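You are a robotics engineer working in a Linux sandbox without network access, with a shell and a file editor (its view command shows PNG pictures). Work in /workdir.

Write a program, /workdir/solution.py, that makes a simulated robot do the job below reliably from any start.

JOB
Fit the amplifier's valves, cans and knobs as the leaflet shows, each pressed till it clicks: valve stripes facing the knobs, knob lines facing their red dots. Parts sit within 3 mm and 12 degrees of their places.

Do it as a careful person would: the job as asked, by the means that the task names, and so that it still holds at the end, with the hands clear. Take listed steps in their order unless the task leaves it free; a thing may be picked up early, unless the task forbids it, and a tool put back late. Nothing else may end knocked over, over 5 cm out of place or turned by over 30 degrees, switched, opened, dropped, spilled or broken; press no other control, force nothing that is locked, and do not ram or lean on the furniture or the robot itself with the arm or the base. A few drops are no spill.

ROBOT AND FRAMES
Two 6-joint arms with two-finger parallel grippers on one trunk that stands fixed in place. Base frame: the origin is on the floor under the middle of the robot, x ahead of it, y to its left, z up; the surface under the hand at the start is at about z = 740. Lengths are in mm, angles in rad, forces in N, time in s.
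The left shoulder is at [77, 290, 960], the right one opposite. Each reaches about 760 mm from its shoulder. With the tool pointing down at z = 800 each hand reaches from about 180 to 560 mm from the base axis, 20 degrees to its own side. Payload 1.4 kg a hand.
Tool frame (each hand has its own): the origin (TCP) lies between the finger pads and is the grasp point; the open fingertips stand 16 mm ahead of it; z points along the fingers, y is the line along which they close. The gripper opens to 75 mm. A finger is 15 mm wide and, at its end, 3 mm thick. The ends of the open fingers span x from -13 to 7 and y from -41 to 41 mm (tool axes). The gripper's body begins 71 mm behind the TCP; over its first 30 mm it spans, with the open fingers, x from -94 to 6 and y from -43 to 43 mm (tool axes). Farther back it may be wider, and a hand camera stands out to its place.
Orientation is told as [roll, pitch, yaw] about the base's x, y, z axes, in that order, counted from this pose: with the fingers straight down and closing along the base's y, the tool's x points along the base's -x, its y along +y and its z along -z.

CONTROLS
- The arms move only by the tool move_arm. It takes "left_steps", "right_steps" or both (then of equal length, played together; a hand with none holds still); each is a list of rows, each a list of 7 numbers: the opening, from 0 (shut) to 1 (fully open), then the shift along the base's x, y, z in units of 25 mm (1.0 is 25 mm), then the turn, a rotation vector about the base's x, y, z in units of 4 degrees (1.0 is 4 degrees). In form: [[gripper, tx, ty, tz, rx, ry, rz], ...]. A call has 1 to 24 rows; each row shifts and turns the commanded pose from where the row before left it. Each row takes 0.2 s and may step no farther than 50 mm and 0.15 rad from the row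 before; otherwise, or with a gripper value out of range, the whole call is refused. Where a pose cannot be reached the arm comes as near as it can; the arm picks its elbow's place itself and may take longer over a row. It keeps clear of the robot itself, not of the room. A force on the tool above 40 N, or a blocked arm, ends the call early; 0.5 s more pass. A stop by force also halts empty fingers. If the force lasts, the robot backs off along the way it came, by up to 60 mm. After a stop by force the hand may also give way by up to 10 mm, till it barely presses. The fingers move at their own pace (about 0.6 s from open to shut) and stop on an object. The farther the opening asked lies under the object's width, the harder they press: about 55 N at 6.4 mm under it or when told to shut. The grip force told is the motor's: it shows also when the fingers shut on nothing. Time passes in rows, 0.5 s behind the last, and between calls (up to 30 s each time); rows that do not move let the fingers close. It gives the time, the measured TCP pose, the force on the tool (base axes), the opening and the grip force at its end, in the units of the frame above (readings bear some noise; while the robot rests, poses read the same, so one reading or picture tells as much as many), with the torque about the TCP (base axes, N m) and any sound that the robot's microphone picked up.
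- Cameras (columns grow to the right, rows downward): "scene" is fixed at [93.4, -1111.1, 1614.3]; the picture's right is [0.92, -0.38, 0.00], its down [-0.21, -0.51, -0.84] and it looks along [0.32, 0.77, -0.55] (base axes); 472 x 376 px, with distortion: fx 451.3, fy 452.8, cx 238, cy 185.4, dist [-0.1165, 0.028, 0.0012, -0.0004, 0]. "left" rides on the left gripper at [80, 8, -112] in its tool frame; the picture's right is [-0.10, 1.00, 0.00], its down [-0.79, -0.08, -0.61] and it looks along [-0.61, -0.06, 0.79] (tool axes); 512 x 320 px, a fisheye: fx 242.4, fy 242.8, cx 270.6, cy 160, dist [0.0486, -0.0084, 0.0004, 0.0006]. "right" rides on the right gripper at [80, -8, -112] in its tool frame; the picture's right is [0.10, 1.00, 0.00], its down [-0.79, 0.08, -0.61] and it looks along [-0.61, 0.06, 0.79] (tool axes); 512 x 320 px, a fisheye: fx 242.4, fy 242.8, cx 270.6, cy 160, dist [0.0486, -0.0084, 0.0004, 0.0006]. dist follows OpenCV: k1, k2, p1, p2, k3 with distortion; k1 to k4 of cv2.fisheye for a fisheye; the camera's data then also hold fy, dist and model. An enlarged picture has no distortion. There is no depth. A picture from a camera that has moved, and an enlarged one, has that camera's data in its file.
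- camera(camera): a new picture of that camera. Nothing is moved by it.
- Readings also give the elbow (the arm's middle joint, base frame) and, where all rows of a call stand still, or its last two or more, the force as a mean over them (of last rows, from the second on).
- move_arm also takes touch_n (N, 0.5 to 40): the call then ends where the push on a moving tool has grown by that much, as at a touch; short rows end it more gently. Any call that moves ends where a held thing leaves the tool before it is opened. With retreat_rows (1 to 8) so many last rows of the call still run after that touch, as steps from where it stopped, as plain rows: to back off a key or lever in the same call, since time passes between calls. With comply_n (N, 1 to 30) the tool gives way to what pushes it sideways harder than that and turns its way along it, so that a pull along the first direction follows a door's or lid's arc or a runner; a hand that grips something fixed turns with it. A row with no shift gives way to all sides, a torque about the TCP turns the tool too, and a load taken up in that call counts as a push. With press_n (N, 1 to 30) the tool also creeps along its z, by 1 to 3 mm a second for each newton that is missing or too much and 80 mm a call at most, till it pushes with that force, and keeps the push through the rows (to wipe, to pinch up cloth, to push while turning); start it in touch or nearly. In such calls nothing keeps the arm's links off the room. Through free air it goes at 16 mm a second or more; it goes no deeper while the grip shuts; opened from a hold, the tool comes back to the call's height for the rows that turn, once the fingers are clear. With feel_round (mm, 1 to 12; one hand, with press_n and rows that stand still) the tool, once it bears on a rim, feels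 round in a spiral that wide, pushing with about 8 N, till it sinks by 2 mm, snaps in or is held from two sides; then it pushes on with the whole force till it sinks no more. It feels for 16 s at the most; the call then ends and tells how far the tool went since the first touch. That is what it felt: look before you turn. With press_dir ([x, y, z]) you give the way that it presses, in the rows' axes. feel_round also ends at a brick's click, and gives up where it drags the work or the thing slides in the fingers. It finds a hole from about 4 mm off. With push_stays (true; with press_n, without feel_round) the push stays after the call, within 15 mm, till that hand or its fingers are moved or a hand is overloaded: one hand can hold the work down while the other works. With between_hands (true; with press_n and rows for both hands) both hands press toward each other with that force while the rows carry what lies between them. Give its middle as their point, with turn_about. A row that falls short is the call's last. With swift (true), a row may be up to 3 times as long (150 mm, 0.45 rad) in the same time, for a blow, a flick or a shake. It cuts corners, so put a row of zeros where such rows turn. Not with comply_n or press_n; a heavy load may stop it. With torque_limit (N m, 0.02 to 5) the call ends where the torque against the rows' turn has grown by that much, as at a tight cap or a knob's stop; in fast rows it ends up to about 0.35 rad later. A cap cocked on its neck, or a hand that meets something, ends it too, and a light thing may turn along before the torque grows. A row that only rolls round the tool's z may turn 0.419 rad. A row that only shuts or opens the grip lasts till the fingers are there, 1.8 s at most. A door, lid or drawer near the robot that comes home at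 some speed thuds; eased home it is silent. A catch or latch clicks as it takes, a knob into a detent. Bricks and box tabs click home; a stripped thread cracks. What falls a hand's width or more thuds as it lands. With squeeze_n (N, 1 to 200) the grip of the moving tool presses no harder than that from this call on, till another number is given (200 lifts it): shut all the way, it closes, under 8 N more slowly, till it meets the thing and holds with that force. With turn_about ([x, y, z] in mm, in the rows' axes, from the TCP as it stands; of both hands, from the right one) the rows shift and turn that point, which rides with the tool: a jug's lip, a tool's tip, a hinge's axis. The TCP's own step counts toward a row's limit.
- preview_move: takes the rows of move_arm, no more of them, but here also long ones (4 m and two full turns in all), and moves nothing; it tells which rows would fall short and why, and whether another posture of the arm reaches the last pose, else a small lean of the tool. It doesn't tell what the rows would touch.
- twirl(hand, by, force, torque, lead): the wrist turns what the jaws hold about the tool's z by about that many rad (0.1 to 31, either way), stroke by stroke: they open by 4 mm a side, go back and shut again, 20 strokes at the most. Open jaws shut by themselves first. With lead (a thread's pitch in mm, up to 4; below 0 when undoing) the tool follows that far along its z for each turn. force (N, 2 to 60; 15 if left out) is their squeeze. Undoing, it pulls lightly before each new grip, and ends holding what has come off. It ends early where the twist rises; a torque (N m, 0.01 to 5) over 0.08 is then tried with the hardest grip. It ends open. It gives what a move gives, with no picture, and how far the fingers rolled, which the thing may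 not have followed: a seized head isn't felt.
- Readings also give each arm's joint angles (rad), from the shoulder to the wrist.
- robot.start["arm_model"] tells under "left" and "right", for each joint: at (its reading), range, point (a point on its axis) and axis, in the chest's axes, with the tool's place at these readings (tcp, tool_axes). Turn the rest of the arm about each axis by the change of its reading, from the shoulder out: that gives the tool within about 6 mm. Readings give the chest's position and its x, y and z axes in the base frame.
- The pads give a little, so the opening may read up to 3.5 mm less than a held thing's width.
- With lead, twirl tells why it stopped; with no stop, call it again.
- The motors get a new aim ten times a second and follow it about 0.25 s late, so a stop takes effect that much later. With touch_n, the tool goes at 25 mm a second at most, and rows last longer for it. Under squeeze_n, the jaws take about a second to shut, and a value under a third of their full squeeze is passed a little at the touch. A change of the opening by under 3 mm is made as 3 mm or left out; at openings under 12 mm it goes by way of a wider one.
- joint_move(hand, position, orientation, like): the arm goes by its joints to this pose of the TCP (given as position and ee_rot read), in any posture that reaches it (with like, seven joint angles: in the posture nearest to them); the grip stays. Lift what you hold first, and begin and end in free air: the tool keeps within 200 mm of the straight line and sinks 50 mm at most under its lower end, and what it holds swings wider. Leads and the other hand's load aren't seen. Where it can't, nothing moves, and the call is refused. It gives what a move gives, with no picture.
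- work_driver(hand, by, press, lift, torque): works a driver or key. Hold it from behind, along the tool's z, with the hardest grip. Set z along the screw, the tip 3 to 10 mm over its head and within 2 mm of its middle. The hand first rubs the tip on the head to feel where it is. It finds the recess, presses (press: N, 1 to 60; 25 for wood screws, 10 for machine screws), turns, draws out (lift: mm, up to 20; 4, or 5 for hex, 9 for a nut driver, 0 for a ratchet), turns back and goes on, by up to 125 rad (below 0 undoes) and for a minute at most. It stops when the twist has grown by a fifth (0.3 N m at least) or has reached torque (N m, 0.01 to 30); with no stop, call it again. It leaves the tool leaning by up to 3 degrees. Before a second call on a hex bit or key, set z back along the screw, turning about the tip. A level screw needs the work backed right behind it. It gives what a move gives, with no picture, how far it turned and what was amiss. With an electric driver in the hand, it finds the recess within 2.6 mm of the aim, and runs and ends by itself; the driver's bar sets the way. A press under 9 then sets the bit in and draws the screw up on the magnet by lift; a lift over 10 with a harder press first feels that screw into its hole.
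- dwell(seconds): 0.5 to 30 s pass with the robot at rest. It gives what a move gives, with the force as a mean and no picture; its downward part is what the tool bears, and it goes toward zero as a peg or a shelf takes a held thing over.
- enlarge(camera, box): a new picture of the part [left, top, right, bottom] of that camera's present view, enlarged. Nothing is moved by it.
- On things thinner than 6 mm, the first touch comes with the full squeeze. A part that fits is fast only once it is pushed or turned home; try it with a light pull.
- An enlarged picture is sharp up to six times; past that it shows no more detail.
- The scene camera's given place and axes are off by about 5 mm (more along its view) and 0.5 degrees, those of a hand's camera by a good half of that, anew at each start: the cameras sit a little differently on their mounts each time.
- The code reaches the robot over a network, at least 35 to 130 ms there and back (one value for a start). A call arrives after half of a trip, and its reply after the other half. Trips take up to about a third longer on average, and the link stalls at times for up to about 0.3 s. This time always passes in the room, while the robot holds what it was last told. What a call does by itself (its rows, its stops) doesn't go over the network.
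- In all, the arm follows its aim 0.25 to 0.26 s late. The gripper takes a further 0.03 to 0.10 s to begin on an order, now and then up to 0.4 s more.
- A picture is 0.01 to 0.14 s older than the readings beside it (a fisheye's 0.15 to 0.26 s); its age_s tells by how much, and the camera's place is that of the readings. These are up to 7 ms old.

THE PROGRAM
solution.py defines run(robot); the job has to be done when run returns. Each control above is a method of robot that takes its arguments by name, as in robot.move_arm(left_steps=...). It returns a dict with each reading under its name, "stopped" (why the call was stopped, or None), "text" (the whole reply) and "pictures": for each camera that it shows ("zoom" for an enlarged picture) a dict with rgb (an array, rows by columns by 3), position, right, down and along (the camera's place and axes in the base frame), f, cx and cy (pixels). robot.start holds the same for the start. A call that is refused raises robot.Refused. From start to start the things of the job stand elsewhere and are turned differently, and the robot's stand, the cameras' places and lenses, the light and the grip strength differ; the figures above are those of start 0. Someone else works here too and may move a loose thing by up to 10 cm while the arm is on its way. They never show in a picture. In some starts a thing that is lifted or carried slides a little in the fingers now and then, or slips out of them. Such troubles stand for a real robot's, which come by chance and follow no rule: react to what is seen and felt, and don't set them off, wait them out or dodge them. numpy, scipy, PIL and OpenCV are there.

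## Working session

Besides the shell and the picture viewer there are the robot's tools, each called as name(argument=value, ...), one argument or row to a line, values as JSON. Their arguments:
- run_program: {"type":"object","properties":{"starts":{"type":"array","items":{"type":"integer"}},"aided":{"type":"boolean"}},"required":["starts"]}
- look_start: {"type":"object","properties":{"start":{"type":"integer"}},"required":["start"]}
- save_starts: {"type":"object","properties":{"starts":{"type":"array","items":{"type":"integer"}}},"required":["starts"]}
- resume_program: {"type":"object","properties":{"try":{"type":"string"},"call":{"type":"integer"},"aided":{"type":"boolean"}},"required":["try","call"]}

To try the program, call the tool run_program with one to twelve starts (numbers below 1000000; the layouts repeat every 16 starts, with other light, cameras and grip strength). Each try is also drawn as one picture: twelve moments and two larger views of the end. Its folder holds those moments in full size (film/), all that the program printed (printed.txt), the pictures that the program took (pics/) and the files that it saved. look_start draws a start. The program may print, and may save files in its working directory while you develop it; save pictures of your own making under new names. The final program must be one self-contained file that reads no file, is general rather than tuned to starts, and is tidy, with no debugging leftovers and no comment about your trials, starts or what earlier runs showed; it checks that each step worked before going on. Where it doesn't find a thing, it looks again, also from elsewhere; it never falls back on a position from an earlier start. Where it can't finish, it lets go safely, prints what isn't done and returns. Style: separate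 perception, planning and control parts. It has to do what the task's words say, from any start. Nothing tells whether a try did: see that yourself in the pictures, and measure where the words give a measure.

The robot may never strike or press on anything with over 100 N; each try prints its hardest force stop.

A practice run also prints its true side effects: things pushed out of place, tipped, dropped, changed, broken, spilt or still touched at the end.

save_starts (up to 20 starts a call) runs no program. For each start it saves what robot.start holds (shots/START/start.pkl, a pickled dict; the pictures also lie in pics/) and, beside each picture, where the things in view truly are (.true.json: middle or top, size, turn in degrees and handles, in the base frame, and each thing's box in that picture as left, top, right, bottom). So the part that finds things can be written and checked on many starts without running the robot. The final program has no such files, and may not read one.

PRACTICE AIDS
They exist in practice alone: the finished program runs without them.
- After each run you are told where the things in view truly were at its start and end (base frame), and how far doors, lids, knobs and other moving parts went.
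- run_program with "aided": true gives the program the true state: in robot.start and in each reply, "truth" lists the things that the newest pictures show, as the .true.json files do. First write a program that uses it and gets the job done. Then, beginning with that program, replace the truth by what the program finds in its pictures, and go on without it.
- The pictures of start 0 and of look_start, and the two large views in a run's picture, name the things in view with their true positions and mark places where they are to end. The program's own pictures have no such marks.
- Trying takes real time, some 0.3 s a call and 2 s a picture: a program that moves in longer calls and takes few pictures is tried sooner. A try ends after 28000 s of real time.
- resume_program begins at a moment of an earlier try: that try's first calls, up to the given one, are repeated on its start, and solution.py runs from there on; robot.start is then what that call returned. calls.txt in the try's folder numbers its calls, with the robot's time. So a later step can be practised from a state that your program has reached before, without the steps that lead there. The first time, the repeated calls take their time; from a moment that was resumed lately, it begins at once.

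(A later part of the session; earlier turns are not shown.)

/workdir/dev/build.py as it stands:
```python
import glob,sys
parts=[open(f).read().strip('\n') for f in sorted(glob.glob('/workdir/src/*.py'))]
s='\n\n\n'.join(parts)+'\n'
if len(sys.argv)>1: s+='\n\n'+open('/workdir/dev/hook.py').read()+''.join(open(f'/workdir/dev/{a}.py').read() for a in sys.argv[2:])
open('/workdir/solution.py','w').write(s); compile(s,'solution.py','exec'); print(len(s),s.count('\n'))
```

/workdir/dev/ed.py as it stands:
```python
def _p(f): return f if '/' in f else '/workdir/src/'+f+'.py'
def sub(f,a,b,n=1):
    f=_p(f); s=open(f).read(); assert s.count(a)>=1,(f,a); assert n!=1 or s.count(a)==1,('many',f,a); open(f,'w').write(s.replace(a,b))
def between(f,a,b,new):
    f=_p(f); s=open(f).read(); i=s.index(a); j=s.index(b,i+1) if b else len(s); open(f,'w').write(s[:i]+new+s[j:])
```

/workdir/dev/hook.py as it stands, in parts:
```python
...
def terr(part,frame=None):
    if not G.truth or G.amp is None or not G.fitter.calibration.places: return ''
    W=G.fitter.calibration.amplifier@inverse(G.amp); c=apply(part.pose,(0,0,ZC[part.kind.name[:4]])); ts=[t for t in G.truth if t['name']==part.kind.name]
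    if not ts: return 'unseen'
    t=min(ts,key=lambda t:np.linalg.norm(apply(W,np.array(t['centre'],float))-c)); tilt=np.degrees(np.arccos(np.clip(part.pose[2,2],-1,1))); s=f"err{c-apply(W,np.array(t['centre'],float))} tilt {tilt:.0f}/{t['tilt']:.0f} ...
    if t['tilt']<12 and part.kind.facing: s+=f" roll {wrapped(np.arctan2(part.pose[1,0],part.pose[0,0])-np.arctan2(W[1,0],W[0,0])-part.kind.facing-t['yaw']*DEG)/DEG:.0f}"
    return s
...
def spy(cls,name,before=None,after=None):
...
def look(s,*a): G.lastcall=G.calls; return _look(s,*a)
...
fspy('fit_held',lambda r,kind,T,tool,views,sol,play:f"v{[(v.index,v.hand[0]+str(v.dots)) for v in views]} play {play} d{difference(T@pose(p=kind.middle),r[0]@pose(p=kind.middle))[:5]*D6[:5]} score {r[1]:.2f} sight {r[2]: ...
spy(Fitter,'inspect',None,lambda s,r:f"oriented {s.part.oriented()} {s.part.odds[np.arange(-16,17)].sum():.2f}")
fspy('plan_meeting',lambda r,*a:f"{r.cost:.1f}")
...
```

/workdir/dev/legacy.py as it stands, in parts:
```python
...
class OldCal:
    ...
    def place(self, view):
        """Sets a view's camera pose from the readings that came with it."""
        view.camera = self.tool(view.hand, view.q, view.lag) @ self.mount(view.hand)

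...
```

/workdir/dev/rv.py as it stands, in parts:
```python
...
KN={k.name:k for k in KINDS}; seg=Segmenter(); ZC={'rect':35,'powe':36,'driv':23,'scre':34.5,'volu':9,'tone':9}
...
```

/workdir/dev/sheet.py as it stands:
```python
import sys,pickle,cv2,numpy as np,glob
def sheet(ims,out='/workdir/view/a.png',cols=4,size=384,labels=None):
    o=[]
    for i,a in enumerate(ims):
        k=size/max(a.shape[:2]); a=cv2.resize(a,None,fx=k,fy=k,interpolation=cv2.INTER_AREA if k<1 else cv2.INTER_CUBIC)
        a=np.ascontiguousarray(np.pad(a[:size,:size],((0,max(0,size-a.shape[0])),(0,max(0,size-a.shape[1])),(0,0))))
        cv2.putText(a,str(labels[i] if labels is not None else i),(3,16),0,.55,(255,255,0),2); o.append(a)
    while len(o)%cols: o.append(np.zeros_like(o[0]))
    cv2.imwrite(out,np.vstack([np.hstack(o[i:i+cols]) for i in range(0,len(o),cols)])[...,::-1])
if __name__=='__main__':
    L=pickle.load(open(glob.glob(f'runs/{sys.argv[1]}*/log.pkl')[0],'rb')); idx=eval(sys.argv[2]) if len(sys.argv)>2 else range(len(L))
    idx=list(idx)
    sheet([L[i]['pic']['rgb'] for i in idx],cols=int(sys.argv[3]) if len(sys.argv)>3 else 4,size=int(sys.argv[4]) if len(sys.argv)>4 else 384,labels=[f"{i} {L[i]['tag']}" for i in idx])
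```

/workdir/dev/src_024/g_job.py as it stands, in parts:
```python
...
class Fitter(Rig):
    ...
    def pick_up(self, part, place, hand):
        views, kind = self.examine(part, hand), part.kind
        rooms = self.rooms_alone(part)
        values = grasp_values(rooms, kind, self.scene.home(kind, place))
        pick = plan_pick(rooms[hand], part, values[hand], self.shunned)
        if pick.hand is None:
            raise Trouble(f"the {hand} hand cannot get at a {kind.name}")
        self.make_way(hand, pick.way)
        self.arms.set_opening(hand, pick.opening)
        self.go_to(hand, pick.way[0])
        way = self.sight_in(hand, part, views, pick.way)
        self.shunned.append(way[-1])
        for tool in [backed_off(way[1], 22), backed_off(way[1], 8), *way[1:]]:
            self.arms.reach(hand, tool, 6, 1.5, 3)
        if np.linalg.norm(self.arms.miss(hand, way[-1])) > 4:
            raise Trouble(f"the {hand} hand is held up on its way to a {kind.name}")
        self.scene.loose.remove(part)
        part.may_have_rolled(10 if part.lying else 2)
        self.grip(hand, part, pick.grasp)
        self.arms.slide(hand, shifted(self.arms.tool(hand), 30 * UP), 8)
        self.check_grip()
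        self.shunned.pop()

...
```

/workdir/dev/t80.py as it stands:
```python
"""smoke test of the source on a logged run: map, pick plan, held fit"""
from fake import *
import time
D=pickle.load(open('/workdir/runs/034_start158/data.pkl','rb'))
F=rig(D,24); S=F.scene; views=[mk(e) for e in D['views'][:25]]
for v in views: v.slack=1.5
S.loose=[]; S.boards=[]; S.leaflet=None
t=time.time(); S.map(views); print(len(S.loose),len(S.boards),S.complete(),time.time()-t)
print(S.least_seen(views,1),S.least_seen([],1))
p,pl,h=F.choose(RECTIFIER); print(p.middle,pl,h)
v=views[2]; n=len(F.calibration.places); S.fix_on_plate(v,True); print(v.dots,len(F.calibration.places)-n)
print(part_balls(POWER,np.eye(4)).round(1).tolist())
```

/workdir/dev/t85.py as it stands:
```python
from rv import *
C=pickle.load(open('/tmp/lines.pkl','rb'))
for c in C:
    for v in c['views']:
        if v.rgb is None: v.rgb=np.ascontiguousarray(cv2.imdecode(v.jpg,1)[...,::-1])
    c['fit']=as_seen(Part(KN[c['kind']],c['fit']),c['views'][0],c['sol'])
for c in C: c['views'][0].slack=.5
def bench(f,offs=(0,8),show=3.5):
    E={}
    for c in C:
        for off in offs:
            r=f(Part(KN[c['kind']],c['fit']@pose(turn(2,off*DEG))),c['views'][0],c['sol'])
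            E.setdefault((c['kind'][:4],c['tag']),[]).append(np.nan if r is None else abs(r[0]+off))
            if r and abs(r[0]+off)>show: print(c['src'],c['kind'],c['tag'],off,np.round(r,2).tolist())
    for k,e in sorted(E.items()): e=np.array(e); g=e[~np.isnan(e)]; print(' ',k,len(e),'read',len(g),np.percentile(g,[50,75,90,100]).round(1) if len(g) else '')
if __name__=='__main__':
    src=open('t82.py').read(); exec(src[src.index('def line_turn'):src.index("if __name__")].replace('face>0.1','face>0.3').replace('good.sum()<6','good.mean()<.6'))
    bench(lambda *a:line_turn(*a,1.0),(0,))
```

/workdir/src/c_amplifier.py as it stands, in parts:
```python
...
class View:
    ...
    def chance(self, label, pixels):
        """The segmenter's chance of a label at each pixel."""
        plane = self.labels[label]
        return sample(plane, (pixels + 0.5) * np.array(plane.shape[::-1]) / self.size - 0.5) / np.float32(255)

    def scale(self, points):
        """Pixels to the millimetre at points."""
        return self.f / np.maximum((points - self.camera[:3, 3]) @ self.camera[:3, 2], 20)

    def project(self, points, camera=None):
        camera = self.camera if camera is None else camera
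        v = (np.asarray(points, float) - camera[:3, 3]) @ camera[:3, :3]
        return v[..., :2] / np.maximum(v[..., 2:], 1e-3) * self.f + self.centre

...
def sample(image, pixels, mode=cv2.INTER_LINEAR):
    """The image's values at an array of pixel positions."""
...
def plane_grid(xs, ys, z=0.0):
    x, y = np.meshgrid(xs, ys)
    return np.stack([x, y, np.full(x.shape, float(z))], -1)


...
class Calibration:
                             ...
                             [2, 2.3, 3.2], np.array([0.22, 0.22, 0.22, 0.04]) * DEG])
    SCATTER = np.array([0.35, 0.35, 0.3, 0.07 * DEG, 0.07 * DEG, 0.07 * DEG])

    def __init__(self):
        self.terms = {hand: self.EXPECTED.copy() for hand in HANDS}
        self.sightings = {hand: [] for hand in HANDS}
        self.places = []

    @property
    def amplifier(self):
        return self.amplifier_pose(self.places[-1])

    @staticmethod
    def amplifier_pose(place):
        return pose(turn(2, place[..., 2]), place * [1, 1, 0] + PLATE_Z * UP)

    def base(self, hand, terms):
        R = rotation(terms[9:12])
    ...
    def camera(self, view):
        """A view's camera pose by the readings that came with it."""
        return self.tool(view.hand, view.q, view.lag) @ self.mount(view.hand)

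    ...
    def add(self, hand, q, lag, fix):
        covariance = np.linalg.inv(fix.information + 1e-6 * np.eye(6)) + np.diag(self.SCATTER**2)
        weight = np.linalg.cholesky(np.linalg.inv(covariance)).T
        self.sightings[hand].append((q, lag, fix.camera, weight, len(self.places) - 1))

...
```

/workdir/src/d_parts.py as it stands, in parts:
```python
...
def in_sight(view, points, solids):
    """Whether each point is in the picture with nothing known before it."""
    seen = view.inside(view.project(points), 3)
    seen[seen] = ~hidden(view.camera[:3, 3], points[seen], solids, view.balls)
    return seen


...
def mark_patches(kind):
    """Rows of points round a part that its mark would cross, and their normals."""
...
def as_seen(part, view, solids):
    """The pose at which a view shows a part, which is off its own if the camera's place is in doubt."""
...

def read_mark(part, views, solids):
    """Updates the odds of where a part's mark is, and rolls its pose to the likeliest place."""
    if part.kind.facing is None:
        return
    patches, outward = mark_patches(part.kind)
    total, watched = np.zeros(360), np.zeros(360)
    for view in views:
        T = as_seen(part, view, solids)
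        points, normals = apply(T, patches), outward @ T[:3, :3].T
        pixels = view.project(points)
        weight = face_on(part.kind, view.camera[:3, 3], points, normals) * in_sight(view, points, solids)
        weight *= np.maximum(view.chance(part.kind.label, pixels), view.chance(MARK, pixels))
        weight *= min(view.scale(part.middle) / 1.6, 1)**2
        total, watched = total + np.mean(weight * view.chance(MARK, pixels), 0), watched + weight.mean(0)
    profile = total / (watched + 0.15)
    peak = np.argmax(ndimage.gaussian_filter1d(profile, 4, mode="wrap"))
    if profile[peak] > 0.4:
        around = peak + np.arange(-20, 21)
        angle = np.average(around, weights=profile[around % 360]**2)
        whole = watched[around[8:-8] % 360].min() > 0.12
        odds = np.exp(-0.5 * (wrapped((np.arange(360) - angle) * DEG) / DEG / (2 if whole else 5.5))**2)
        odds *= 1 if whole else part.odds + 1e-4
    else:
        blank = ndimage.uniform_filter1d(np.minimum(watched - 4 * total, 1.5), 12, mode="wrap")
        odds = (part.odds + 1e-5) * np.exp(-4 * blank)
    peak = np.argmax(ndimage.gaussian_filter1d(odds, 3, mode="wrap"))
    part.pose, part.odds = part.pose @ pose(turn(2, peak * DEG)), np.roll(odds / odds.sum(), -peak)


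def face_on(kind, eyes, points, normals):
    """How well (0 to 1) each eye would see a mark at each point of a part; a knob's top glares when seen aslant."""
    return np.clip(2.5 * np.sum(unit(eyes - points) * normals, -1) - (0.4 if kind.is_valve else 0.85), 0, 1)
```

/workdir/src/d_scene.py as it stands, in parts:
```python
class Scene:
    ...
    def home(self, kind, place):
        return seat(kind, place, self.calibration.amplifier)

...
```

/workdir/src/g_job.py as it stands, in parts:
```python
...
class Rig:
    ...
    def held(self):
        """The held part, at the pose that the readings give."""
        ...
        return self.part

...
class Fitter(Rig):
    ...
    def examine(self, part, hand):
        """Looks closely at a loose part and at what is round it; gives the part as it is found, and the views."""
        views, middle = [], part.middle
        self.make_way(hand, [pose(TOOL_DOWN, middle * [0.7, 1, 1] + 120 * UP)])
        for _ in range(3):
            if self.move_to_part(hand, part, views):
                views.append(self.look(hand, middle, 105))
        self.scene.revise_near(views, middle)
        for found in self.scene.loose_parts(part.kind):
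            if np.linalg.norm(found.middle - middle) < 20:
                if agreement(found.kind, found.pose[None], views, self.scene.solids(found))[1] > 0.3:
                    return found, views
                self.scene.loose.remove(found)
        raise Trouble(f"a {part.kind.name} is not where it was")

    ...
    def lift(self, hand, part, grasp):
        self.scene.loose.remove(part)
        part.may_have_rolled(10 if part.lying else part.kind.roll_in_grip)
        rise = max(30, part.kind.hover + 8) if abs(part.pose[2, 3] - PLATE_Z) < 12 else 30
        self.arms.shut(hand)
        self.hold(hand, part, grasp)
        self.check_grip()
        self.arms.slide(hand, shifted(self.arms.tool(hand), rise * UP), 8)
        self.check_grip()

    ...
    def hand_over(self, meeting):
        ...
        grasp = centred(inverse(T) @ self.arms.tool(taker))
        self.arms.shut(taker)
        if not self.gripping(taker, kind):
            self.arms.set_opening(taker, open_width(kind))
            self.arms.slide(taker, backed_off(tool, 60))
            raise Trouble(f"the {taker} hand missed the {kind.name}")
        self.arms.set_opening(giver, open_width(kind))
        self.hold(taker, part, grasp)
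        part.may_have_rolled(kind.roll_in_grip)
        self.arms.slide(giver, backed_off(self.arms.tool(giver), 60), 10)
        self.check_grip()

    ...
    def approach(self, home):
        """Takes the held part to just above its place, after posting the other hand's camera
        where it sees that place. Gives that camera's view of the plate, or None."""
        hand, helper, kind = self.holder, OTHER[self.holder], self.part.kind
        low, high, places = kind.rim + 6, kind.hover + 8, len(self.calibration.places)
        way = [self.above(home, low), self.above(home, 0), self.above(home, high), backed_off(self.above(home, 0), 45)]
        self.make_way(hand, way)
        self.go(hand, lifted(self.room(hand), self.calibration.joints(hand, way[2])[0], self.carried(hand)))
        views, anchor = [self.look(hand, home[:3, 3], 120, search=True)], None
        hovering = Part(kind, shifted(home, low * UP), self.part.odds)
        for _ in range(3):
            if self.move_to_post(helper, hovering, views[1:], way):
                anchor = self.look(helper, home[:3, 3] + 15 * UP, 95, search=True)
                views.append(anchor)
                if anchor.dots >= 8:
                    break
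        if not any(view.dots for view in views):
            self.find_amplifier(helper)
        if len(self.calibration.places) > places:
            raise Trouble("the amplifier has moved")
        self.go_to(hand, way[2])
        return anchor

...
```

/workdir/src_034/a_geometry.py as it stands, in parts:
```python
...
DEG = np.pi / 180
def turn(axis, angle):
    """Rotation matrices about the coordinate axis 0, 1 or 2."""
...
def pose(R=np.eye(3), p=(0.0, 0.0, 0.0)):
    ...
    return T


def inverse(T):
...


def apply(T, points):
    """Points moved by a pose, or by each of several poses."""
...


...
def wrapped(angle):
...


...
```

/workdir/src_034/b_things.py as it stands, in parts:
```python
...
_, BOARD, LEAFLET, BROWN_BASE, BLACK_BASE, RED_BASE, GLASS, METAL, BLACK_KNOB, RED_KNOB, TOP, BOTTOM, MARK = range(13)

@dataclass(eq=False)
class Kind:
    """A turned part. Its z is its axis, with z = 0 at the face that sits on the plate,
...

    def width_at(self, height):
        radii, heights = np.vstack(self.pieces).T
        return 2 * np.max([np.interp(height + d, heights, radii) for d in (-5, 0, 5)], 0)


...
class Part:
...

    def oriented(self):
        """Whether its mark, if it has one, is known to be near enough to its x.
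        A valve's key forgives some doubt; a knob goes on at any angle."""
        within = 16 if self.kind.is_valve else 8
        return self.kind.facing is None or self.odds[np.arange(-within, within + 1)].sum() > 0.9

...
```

```bash
cd /workdir/dev; python - <<'E'
from ed import *
between('b_things','''    @property
    def roll_in_grip''','''    def width_at''','')
between('b_things','''    def oriented(self):''','''@dataclass(eq=False)
class Solid''','''    def doubt(self):
        """Within how many degrees of its x its mark, if it has one, very likely is."""
        within = np.cumsum(self.odds[:180] + np.append(0, self.odds[:180:-1]))
        return 0 if self.kind.facing is None else np.searchsorted(within, 0.9)

    def oriented(self):
        """Whether its mark is known well enough. A valve's key forgives some doubt; a knob goes on at any angle."""
        return self.doubt() <= (16 if self.kind.is_valve else 8)

    def may_have_rolled(self, degrees):
        self.odds = ndimage.gaussian_filter1d(self.odds, degrees, mode="wrap")

    def weigh(self, evidence, surprise):
        """Weighs the odds with new evidence, which may also overrule them, and rolls its x to the likeliest place."""
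        odds = (self.odds + surprise) * evidence
        peak = np.argmax(ndimage.gaussian_filter1d(odds, 3, mode="wrap"))
        self.pose, self.odds = self.pose @ pose(turn(2, peak * DEG)), np.roll(odds / odds.sum(), -peak)


''')
between('d_parts','def read_mark(','def face_on','''def read_mark(part, views, solids):
    """Updates the odds of where a part's mark is."""
    if part.kind.facing is None:
        return
    part.weigh(*mark_evidence(part, views, solids))
    if not part.kind.is_valve:
        for view in views:
            part.weigh(*line_evidence(part, view, solids))


def bell(angle, width):
    return np.exp(-0.5 * (wrapped((np.arange(360) - angle) * DEG) / DEG / width)**2)


def mark_evidence(part, views, solids):
    """What the labels say of where a part's mark is, or is not; and how readily that overrules what was known."""
    patches, outward = mark_patches(part.kind)
    total, watched = np.zeros(360), np.zeros(360)
    for view in views:
        T = as_seen(part, view, solids)
        points, normals = apply(T, patches), outward @ T[:3, :3].T
        pixels = view.project(points)
        weight = face_on(part.kind, view.camera[:3, 3], points, normals) * in_sight(view, points, solids)
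        weight *= np.maximum(view.chance(part.kind.label, pixels), view.chance(MARK, pixels))
        weight *= min(view.scale(part.middle) / 1.6, 1)**2
        total, watched = total + np.mean(weight * view.chance(MARK, pixels), 0), watched + weight.mean(0)
    profile = total / (watched + 0.15)
    peak = np.argmax(ndimage.gaussian_filter1d(profile, 4, mode="wrap"))
    if profile[peak] < 0.4:
        return np.exp(-4 * ndimage.uniform_filter1d(np.minimum(watched - 4 * total, 1.5), 12, mode="wrap")), 1e-5
    around = peak + np.arange(-20, 21)
    angle = np.average(around, weights=profile[around % 360]**2)
    if watched[around[8:-8] % 360].min() < 0.12:
        return bell(angle, 5.5), 1e-4
    return (bell(angle, 2), 1) if part.kind.is_valve else (bell(angle, 4.5), 3e-3)


def line_evidence(part, view, solids):
    """Like mark_evidence, from the direction of a knob's line in the picture itself, if that is near its x."""
    along, across = np.arange(3.5, part.kind.width / 2 - 1.6, 0.5), np.linspace(-4, 4, 41)
    points = apply(as_seen(part, view, solids), plane_grid(along, across, part.kind.top))
    light = ndimage.uniform_filter(np.log(sample(np.float32(view.rgb[..., 1]), view.project(points)) + 8), 3)
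    dark, bright = np.percentile(light, (25, 85), axis=0)
    line = np.clip(2.5 * (light - dark) / (bright - dark + 1e-3) - 0.75, 1e-6, 1)
    middles = across @ line / line.sum(0)
    spread = np.sqrt(across**2 @ line / line.sum(0) - middles**2)
    face = face_on(part.kind, view.camera[:3, 3], points[20], part.pose[:3, 2])
    clear = (spread > 0.55) & (spread < 1.1) & (bright - dark > 0.15) & in_sight(view, points[20], solids)
    if clear.mean() > 0.6 and face.mean() > 0.3:
        slope, offset = np.polyfit(along[clear], middles[clear], 1)
        if abs(offset) < 1.5:
            return bell(slope / DEG, 0.8 + 2.5 / view.scale(part.middle) / face.mean()), 3e-3
    return 1, 0


''')
sub('g_job','part.may_have_rolled(10 if part.lying else part.kind.roll_in_grip)','part.may_have_rolled(10 if part.lying else 2)')
sub('g_job','part.may_have_rolled(kind.roll_in_grip)','part.may_have_rolled(5)')
sub('g_job','''        for _ in range(3):
            if seen and self.part.oriented():
                break
''','''        for attempt in range(3):
            if seen and (self.part.oriented() if attempt else self.part.doubt() <= 5):
                break
''')
sub('g_job','''        views, anchor = [self.look(hand, home[:3, 3], 120, search=True)], None
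''','''        self.part.may_have_rolled(3)
        views, anchor = [self.look(hand, home[:3, 3], 120, search=True)], None
''')
sub('/workdir/dev/hook.py','''f"oriented {s.part.oriented()} {s.part.odds[np.arange(-16,17)].sum():.2f}")''','''f"oriented {s.part.oriented()} doubt {s.part.doubt()}")
spy(Fitter,'measure_held',None,lambda s,r,*a:f"{r} doubt {s.part.doubt()} "+' '.join(re.findall('roll .*',terr(s.held()))) if s.part.kind.facing else None)''')
E
cat > t86.py <<'E'
from t85 import *
rng=np.random.default_rng(0)
for name,sd in (('flat',None),('prior3',3.3),('prior5',5.5)):
    E={}
    for c in C:
        kind=KN[c['kind']]; off=rng.uniform(-180,180) if sd is None else rng.normal()*sd
        part=Part(kind,c['fit']@pose(turn(2,off*DEG)))
        if sd: part.odds=bell(0,sd)/bell(0,sd).sum()
        v=c['views'][0]
        if '*' in c['tag']: v.labels[kind.label]=cv2.add(v.labels[BLACK_KNOB],v.labels[RED_KNOB])
        read_mark(part,[v],c['sol']); r=inverse(c['fit'])@part.pose; e=np.arctan2(r[1,0],r[0,0])/DEG
        d=part.doubt(); E.setdefault('<=3' if d<=3 else '<=5' if d<=5 else '<=8' if d<=8 else 'more',[]).append(abs(e))
        if d<=8 and abs(e)>7 and abs(e)>abs(off)+1 or sd and d>12: print(name,c['src'],c['kind'],c['tag'],'off %.0f err %.0f doubt %d'%(off,e,d))
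    for k,e in sorted(E.items()): print(name,k,len(e),np.percentile(e,[50,75,90,100]).round(1))
E
python t86.py
```

```text
flat <=3 305 [0.5 0.8 1.2 3.5]
flat <=5 102 [0.6 1.  1.7 3.3]
flat <=8 57 [ 2.4  3.6  5.2 14.2]
flat more 224 [ 49.6 113.6 151.2 178.2]
prior3 <=3 391 [0.7 1.1 1.6 3.3]
prior3 <=5 279 [2.  3.4 5.3 9. ]
prior3 <=8 16 [2.3 4.2 5.1 6.8]
prior3 more 2 [ 9.3 10.8 11.7 12.3]
prior5 ('96', 151) volume knob align off -9 err -12 doubt 7
prior5 ('145', 148) volume knob align off 2 err -9 doubt 8
prior5 ('145', 153) tone knob inspect* off -7 err -10 doubt 8
prior5 <=3 338 [0.5 0.9 1.2 3.8]
prior5 <=5 72 [0.9 1.7 2.  4.7]
prior5 <=8 76 [ 2.2  4.   5.4 11.5]
prior5 more 202 [ 3.6  6.3  9.2 14.8]
```

```bash
cd /workdir/dev; cat lib.py | head -20; cat pack.py | head -30; cat t55.py | cut -c1-250 | head -40
```

```text
"""loads src/*.py into one namespace"""
import glob as _g, pickle, sys, time, os, json
for _f in sorted(_g.glob(''+os.environ.get('SRC','/workdir/src')+'/*.py')):
    exec(compile(open(_f).read(),_f,'exec'),globals())
np.set_printoptions(precision=2,suppress=True,linewidth=170)
sys.path.insert(0,'/workdir/dev')
from sheet import sheet
def campose(p):
    R=np.array([p['right'],p['down'],p['along']]).T; u,_,v=np.linalg.svd(R); return pose(u@v,p['position'])
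def rtcp(r,h): return pose(Rotation.from_euler('xyz',r[h+'_ee_rot']).as_matrix()@TOOL_DOWN,r[h+'_position'])
def old_q(e):
    h=e['hand']; q=backward(h,campose(e['pic'])@inverse(camera_mount(h)))[0]; return q,backward(h,e['cmd'])[0]-q
def old_cal(L,verbose=False):
    cal=Calibration()
    for e in L:
        if e['tag']!='amp': continue
        h=e['hand']; q,lag=old_q(e); v=View(e['pic'],cal.tool(h,q,lag)@cal.mount(h)); t=time.time(); fix=None; how='t'
        if len(cal.sightings[h])>=3: fix=track_plate(v,inverse(cal.amplifier)@v.camera,cal.spread(h))
        if fix is None: fix=search_plate(v,cal.spread(h)); how='s'
        if fix is None: print('no fix'); continue
import pickle,sys,lzma,base64,numpy as np
P=pickle.load(open(sys.argv[1],'rb')); lv=int(sys.argv[2]) if len(sys.argv)>2 else 6; raw=b''
for i,(w,b) in enumerate(zip(P[::2],P[1::2])):
    step=np.maximum(np.sqrt((w**2).mean(0))/(lv*(4 if i in (0,12) else 1)),np.abs(w).max(0)/120).astype('<f2')+np.float16(1e-6)
    raw+=step.astype('<f2').tobytes()+b.astype('<f2').tobytes()+np.round(w/step.astype(float)).astype(np.int8).tobytes()
s=base64.b85encode(lzma.compress(raw,filters=[dict(id=lzma.FILTER_LZMA2,lc=0,lp=0,pb=0,preset=9)])).decode()
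open('/workdir/src/z_weights.py','w').write('# '+'='*86+'\n# The segmenter\'s weights\n# '+'='*86+'\n\nWEIGHTS = """\n'+'\n'.join(s[i:i+120] for i in range(0,len(s),120))+'\n"""\n'); print(len(s))
"""hover benchmark: python t55.py make RUNGLOB | python t55.py"""
from rv import *
AMPS=pickle.load(open('/workdir/dev/amps.pkl','rb'))
def cases(pat):
    out=[]
    for p in sorted(glob.glob(f'/workdir/runs/{pat}/data.pkl')):
        D=pickle.load(open(p,'rb')); V=D['views']; cal=Calibration(); cal.terms,cal.places=D['cal']; n={}; A=min(AMPS.values(),key=lambda A:np.linalg.norm(A-D['amp']))
        for i,d in enumerate(V):
            if d['tag'].endswith('align') and d['hand']==d['held'][0]:
                key=(d['held'][1],len(d['fitted'])); n[key]=n.get(key,0)+1
                if n[key]>3: continue
                vs=[mk(d)]; tr=list(d['truth'] or [])
                if i+1<len(V) and V[i+1]['tag'].endswith('align') and V[i+1]['hand']!=d['hand']:
                    vs.append(mk(V[i+1])); a=next(e for e in V[i::-1] if e['tag'].endswith('approach')); vs[1].anchor=mk(a,False); vs[1].anchor.slack=.2 if a['dots']>=12 else .5; tr+=V[i+1]['truth'] or []
                for v in vs: v.slack=.2 if v.dots>=12 else .5
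                S=Scene.__new__(Scene); S.calibration=cal; amp=vs[-1].d['amp']
                if len(vs)>1: S.fix_like(vs[1],vs[1].anchor); vs[1].anchor=None
                for v in vs: v.slack=v.slack if v.dots else 1.5; v.jpg=v.d['jpg']; v.sc=v.d['scale']; v.rgb=None; v.d=None
                sol=amplifier_solids(amp)+[s for k,pl in d['fitted'] for s in part_solids(KN[k],seat(KN[k],pl,amp))]
                T=d['held'][3]@inverse(d['held'][2]); W=amp@inverse(A); ts=[(apply(W,np.array(t['centre'],float)),t['tilt']) for t in tr if t['name']==d['held'][1]]
                if not ts: continue
                t=min(ts,key=lambda t:np.linalg.norm(t[0]-T[:3,3]))
                if np.linalg.norm(t[0]-apply(T,(0,0,ZC[d['held'][1][:4]])))>14 or t[1]>20: continue
                out.append(dict(src=(p.split('/')[-2].split('start')[1],i),kind=d['held'][1],tool=d['held'][3],T=T,views=vs,sol=sol,truth=t,amp=amp,first=n[key]==1))
    return out
def evaluate(C,fit,verbose=False):
    E={}
    for c in C:
        kind=KN[c['kind']]; T,score,sight=fit(kind,c['T'],c['tool'],c['views'],c['sol'],3 if c['first'] else 1.5); c['fit']=T; f=apply(T,(0,0,ZC[kind.name[:4]]))-c['truth'][0]; tilt=np.arccos(min(T[2,2],1))/DEG
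        E.setdefault(c['kind'][:4],[]).append((np.hypot(*f[:2]),abs(f[2]),abs(tilt-c['truth'][1]),score,*f))
        if verbose and (np.hypot(*f[:2])>1.3 or abs(tilt-c['truth'][1])>1.6): print(c['src'],c['kind'],f.round(1),round(tilt,1),c['truth'][1],round(score,2),[v.dots for v in c['views']],round(np.arccos(abs(np.prod([unit(v.camera[:3,3]-T[:3,3]) for v 
    for k,e in E.items(): e=np.array(e); print(f"  {k} n{len(e)} xy {np.percentile(e[:,0],[50,75,90]).round(2)} z {np.percentile(e[:,1],[50,90]).round(1)} {np.median(e[:,4:],0).round(1)} tilt {np.percentile(e[:,2],[50,90]).round(1)} score {np.percent
def get():
    C=pickle.load(open('/tmp/hover.pkl','rb'))
    for c in C:
        for v in c['views']: v.rgb=np.ascontiguousarray(cv2.imdecode(v.jpg,1)[...,::-1])
    return C
if __name__=='__main__':
    if len(sys.argv)>2: pickle.dump(cases(sys.argv[2]),open('/tmp/hover.pkl','wb'))
    C=get(); evaluate(C,fit_held,'-v' in sys.argv)
```

```bash
cd /workdir/dev; cp ../src/z_weights.py /tmp/z7.py; rm -rf /tmp/src7; cp -r ../src /tmp/src7; python pack.py net8.pkl 8; sed 's#/tmp/hover.pkl#/tmp/hover7.pkl#g' t55.py > /tmp/t55b.py; cp /tmp/t55b.py t55b.py; (SRC=/tmp/src7 python t55b.py make '034_*' > /tmp/h7.txt 2>&1 &) ; python t55.py make '034_*' > /tmp/h8.txt 2>&1; sleep 8; echo net7; cut -c1-150 /tmp/h7.txt; echo net8; cut -c1-150 /tmp/h8.txt; rm t55b.py
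```

```text
162180
net7
  rect n26 xy [0.6  0.95 1.51] z [0.4 0.6] [ 0.4 -0.2  0.3] tilt [0.4 0.9] score [0.89 0.93]
  powe n54 xy [0.76 1.03 1.25] z [0.4 1.1] [ 0.3 -0.1  0.4] tilt [0.5 1. ] score [0.8  0.92]
  driv n55 xy [0.63 0.87 1.02] z [0.5 0.9] [ 0.1 -0.   0.4] tilt [0.4 0.8] score [0.89 0.94]
  scre n51 xy [0.66 0.84 1.13] z [0.4 0.8] [ 0.1 -0.2 -0.3] tilt [0.3 0.4] score [0.84 0.91]
  volu n24 xy [0.66 0.88 1.09] z [0.4 0.8] [ 0.3 -0.1 -0.4] tilt [0.4 0.7] score [0.85 0.98]
  tone n48 xy [0.62 0.93 1.11] z [0.4 0.9] [ 0.4 -0.1 -0.4] tilt [0.6 1.1] score [0.71 0.92]
net8
  rect n26 xy [0.6  0.96 1.5 ] z [0.3 0.6] [ 0.4 -0.2  0.3] tilt [0.4 0.9] score [0.9  0.94]
  powe n54 xy [0.71 0.94 1.25] z [0.4 1. ] [ 0.2 -0.1  0.4] tilt [0.5 0.8] score [0.84 0.92]
  driv n55 xy [0.64 0.87 1.02] z [0.5 0.9] [ 0.1 -0.   0.4] tilt [0.4 0.8] score [0.89 0.95]
  scre n51 xy [0.63 0.84 1.12] z [0.3 0.8] [ 0.1 -0.2 -0.3] tilt [0.3 0.4] score [0.83 0.93]
  volu n24 xy [0.66 0.88 1.09] z [0.4 0.8] [ 0.3 -0.1 -0.4] tilt [0.4 0.7] score [0.92 0.97]
  tone n48 xy [0.62 0.93 1.11] z [0.4 0.9] [ 0.4 -0.1 -0.4] tilt [0.6 1. ] score [0.76 0.91]
```

```bash
cd /workdir; python dev/lint.py | grep -v "unused local"; python dev/build.py log edges compare; grep -n "roll_in_grip\|oriented(1\|oriented(6" dev/edges.py dev/compare.py dev/hook.py src/*.py; cd dev; python t80.py | head -3
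```

```text
undefined top self
used once: ['WEIGHTS', '__call__', 'run']
long lines 0
315150 4321
10 2 True 21.82248306274414
(array([780., 210., 765.]), np.float64(4.121690838150647)) (array([510., 420., 765.]), np.float64(2.5492065210786867))
[600.03 329.31 797.26] (0, 62) left
```

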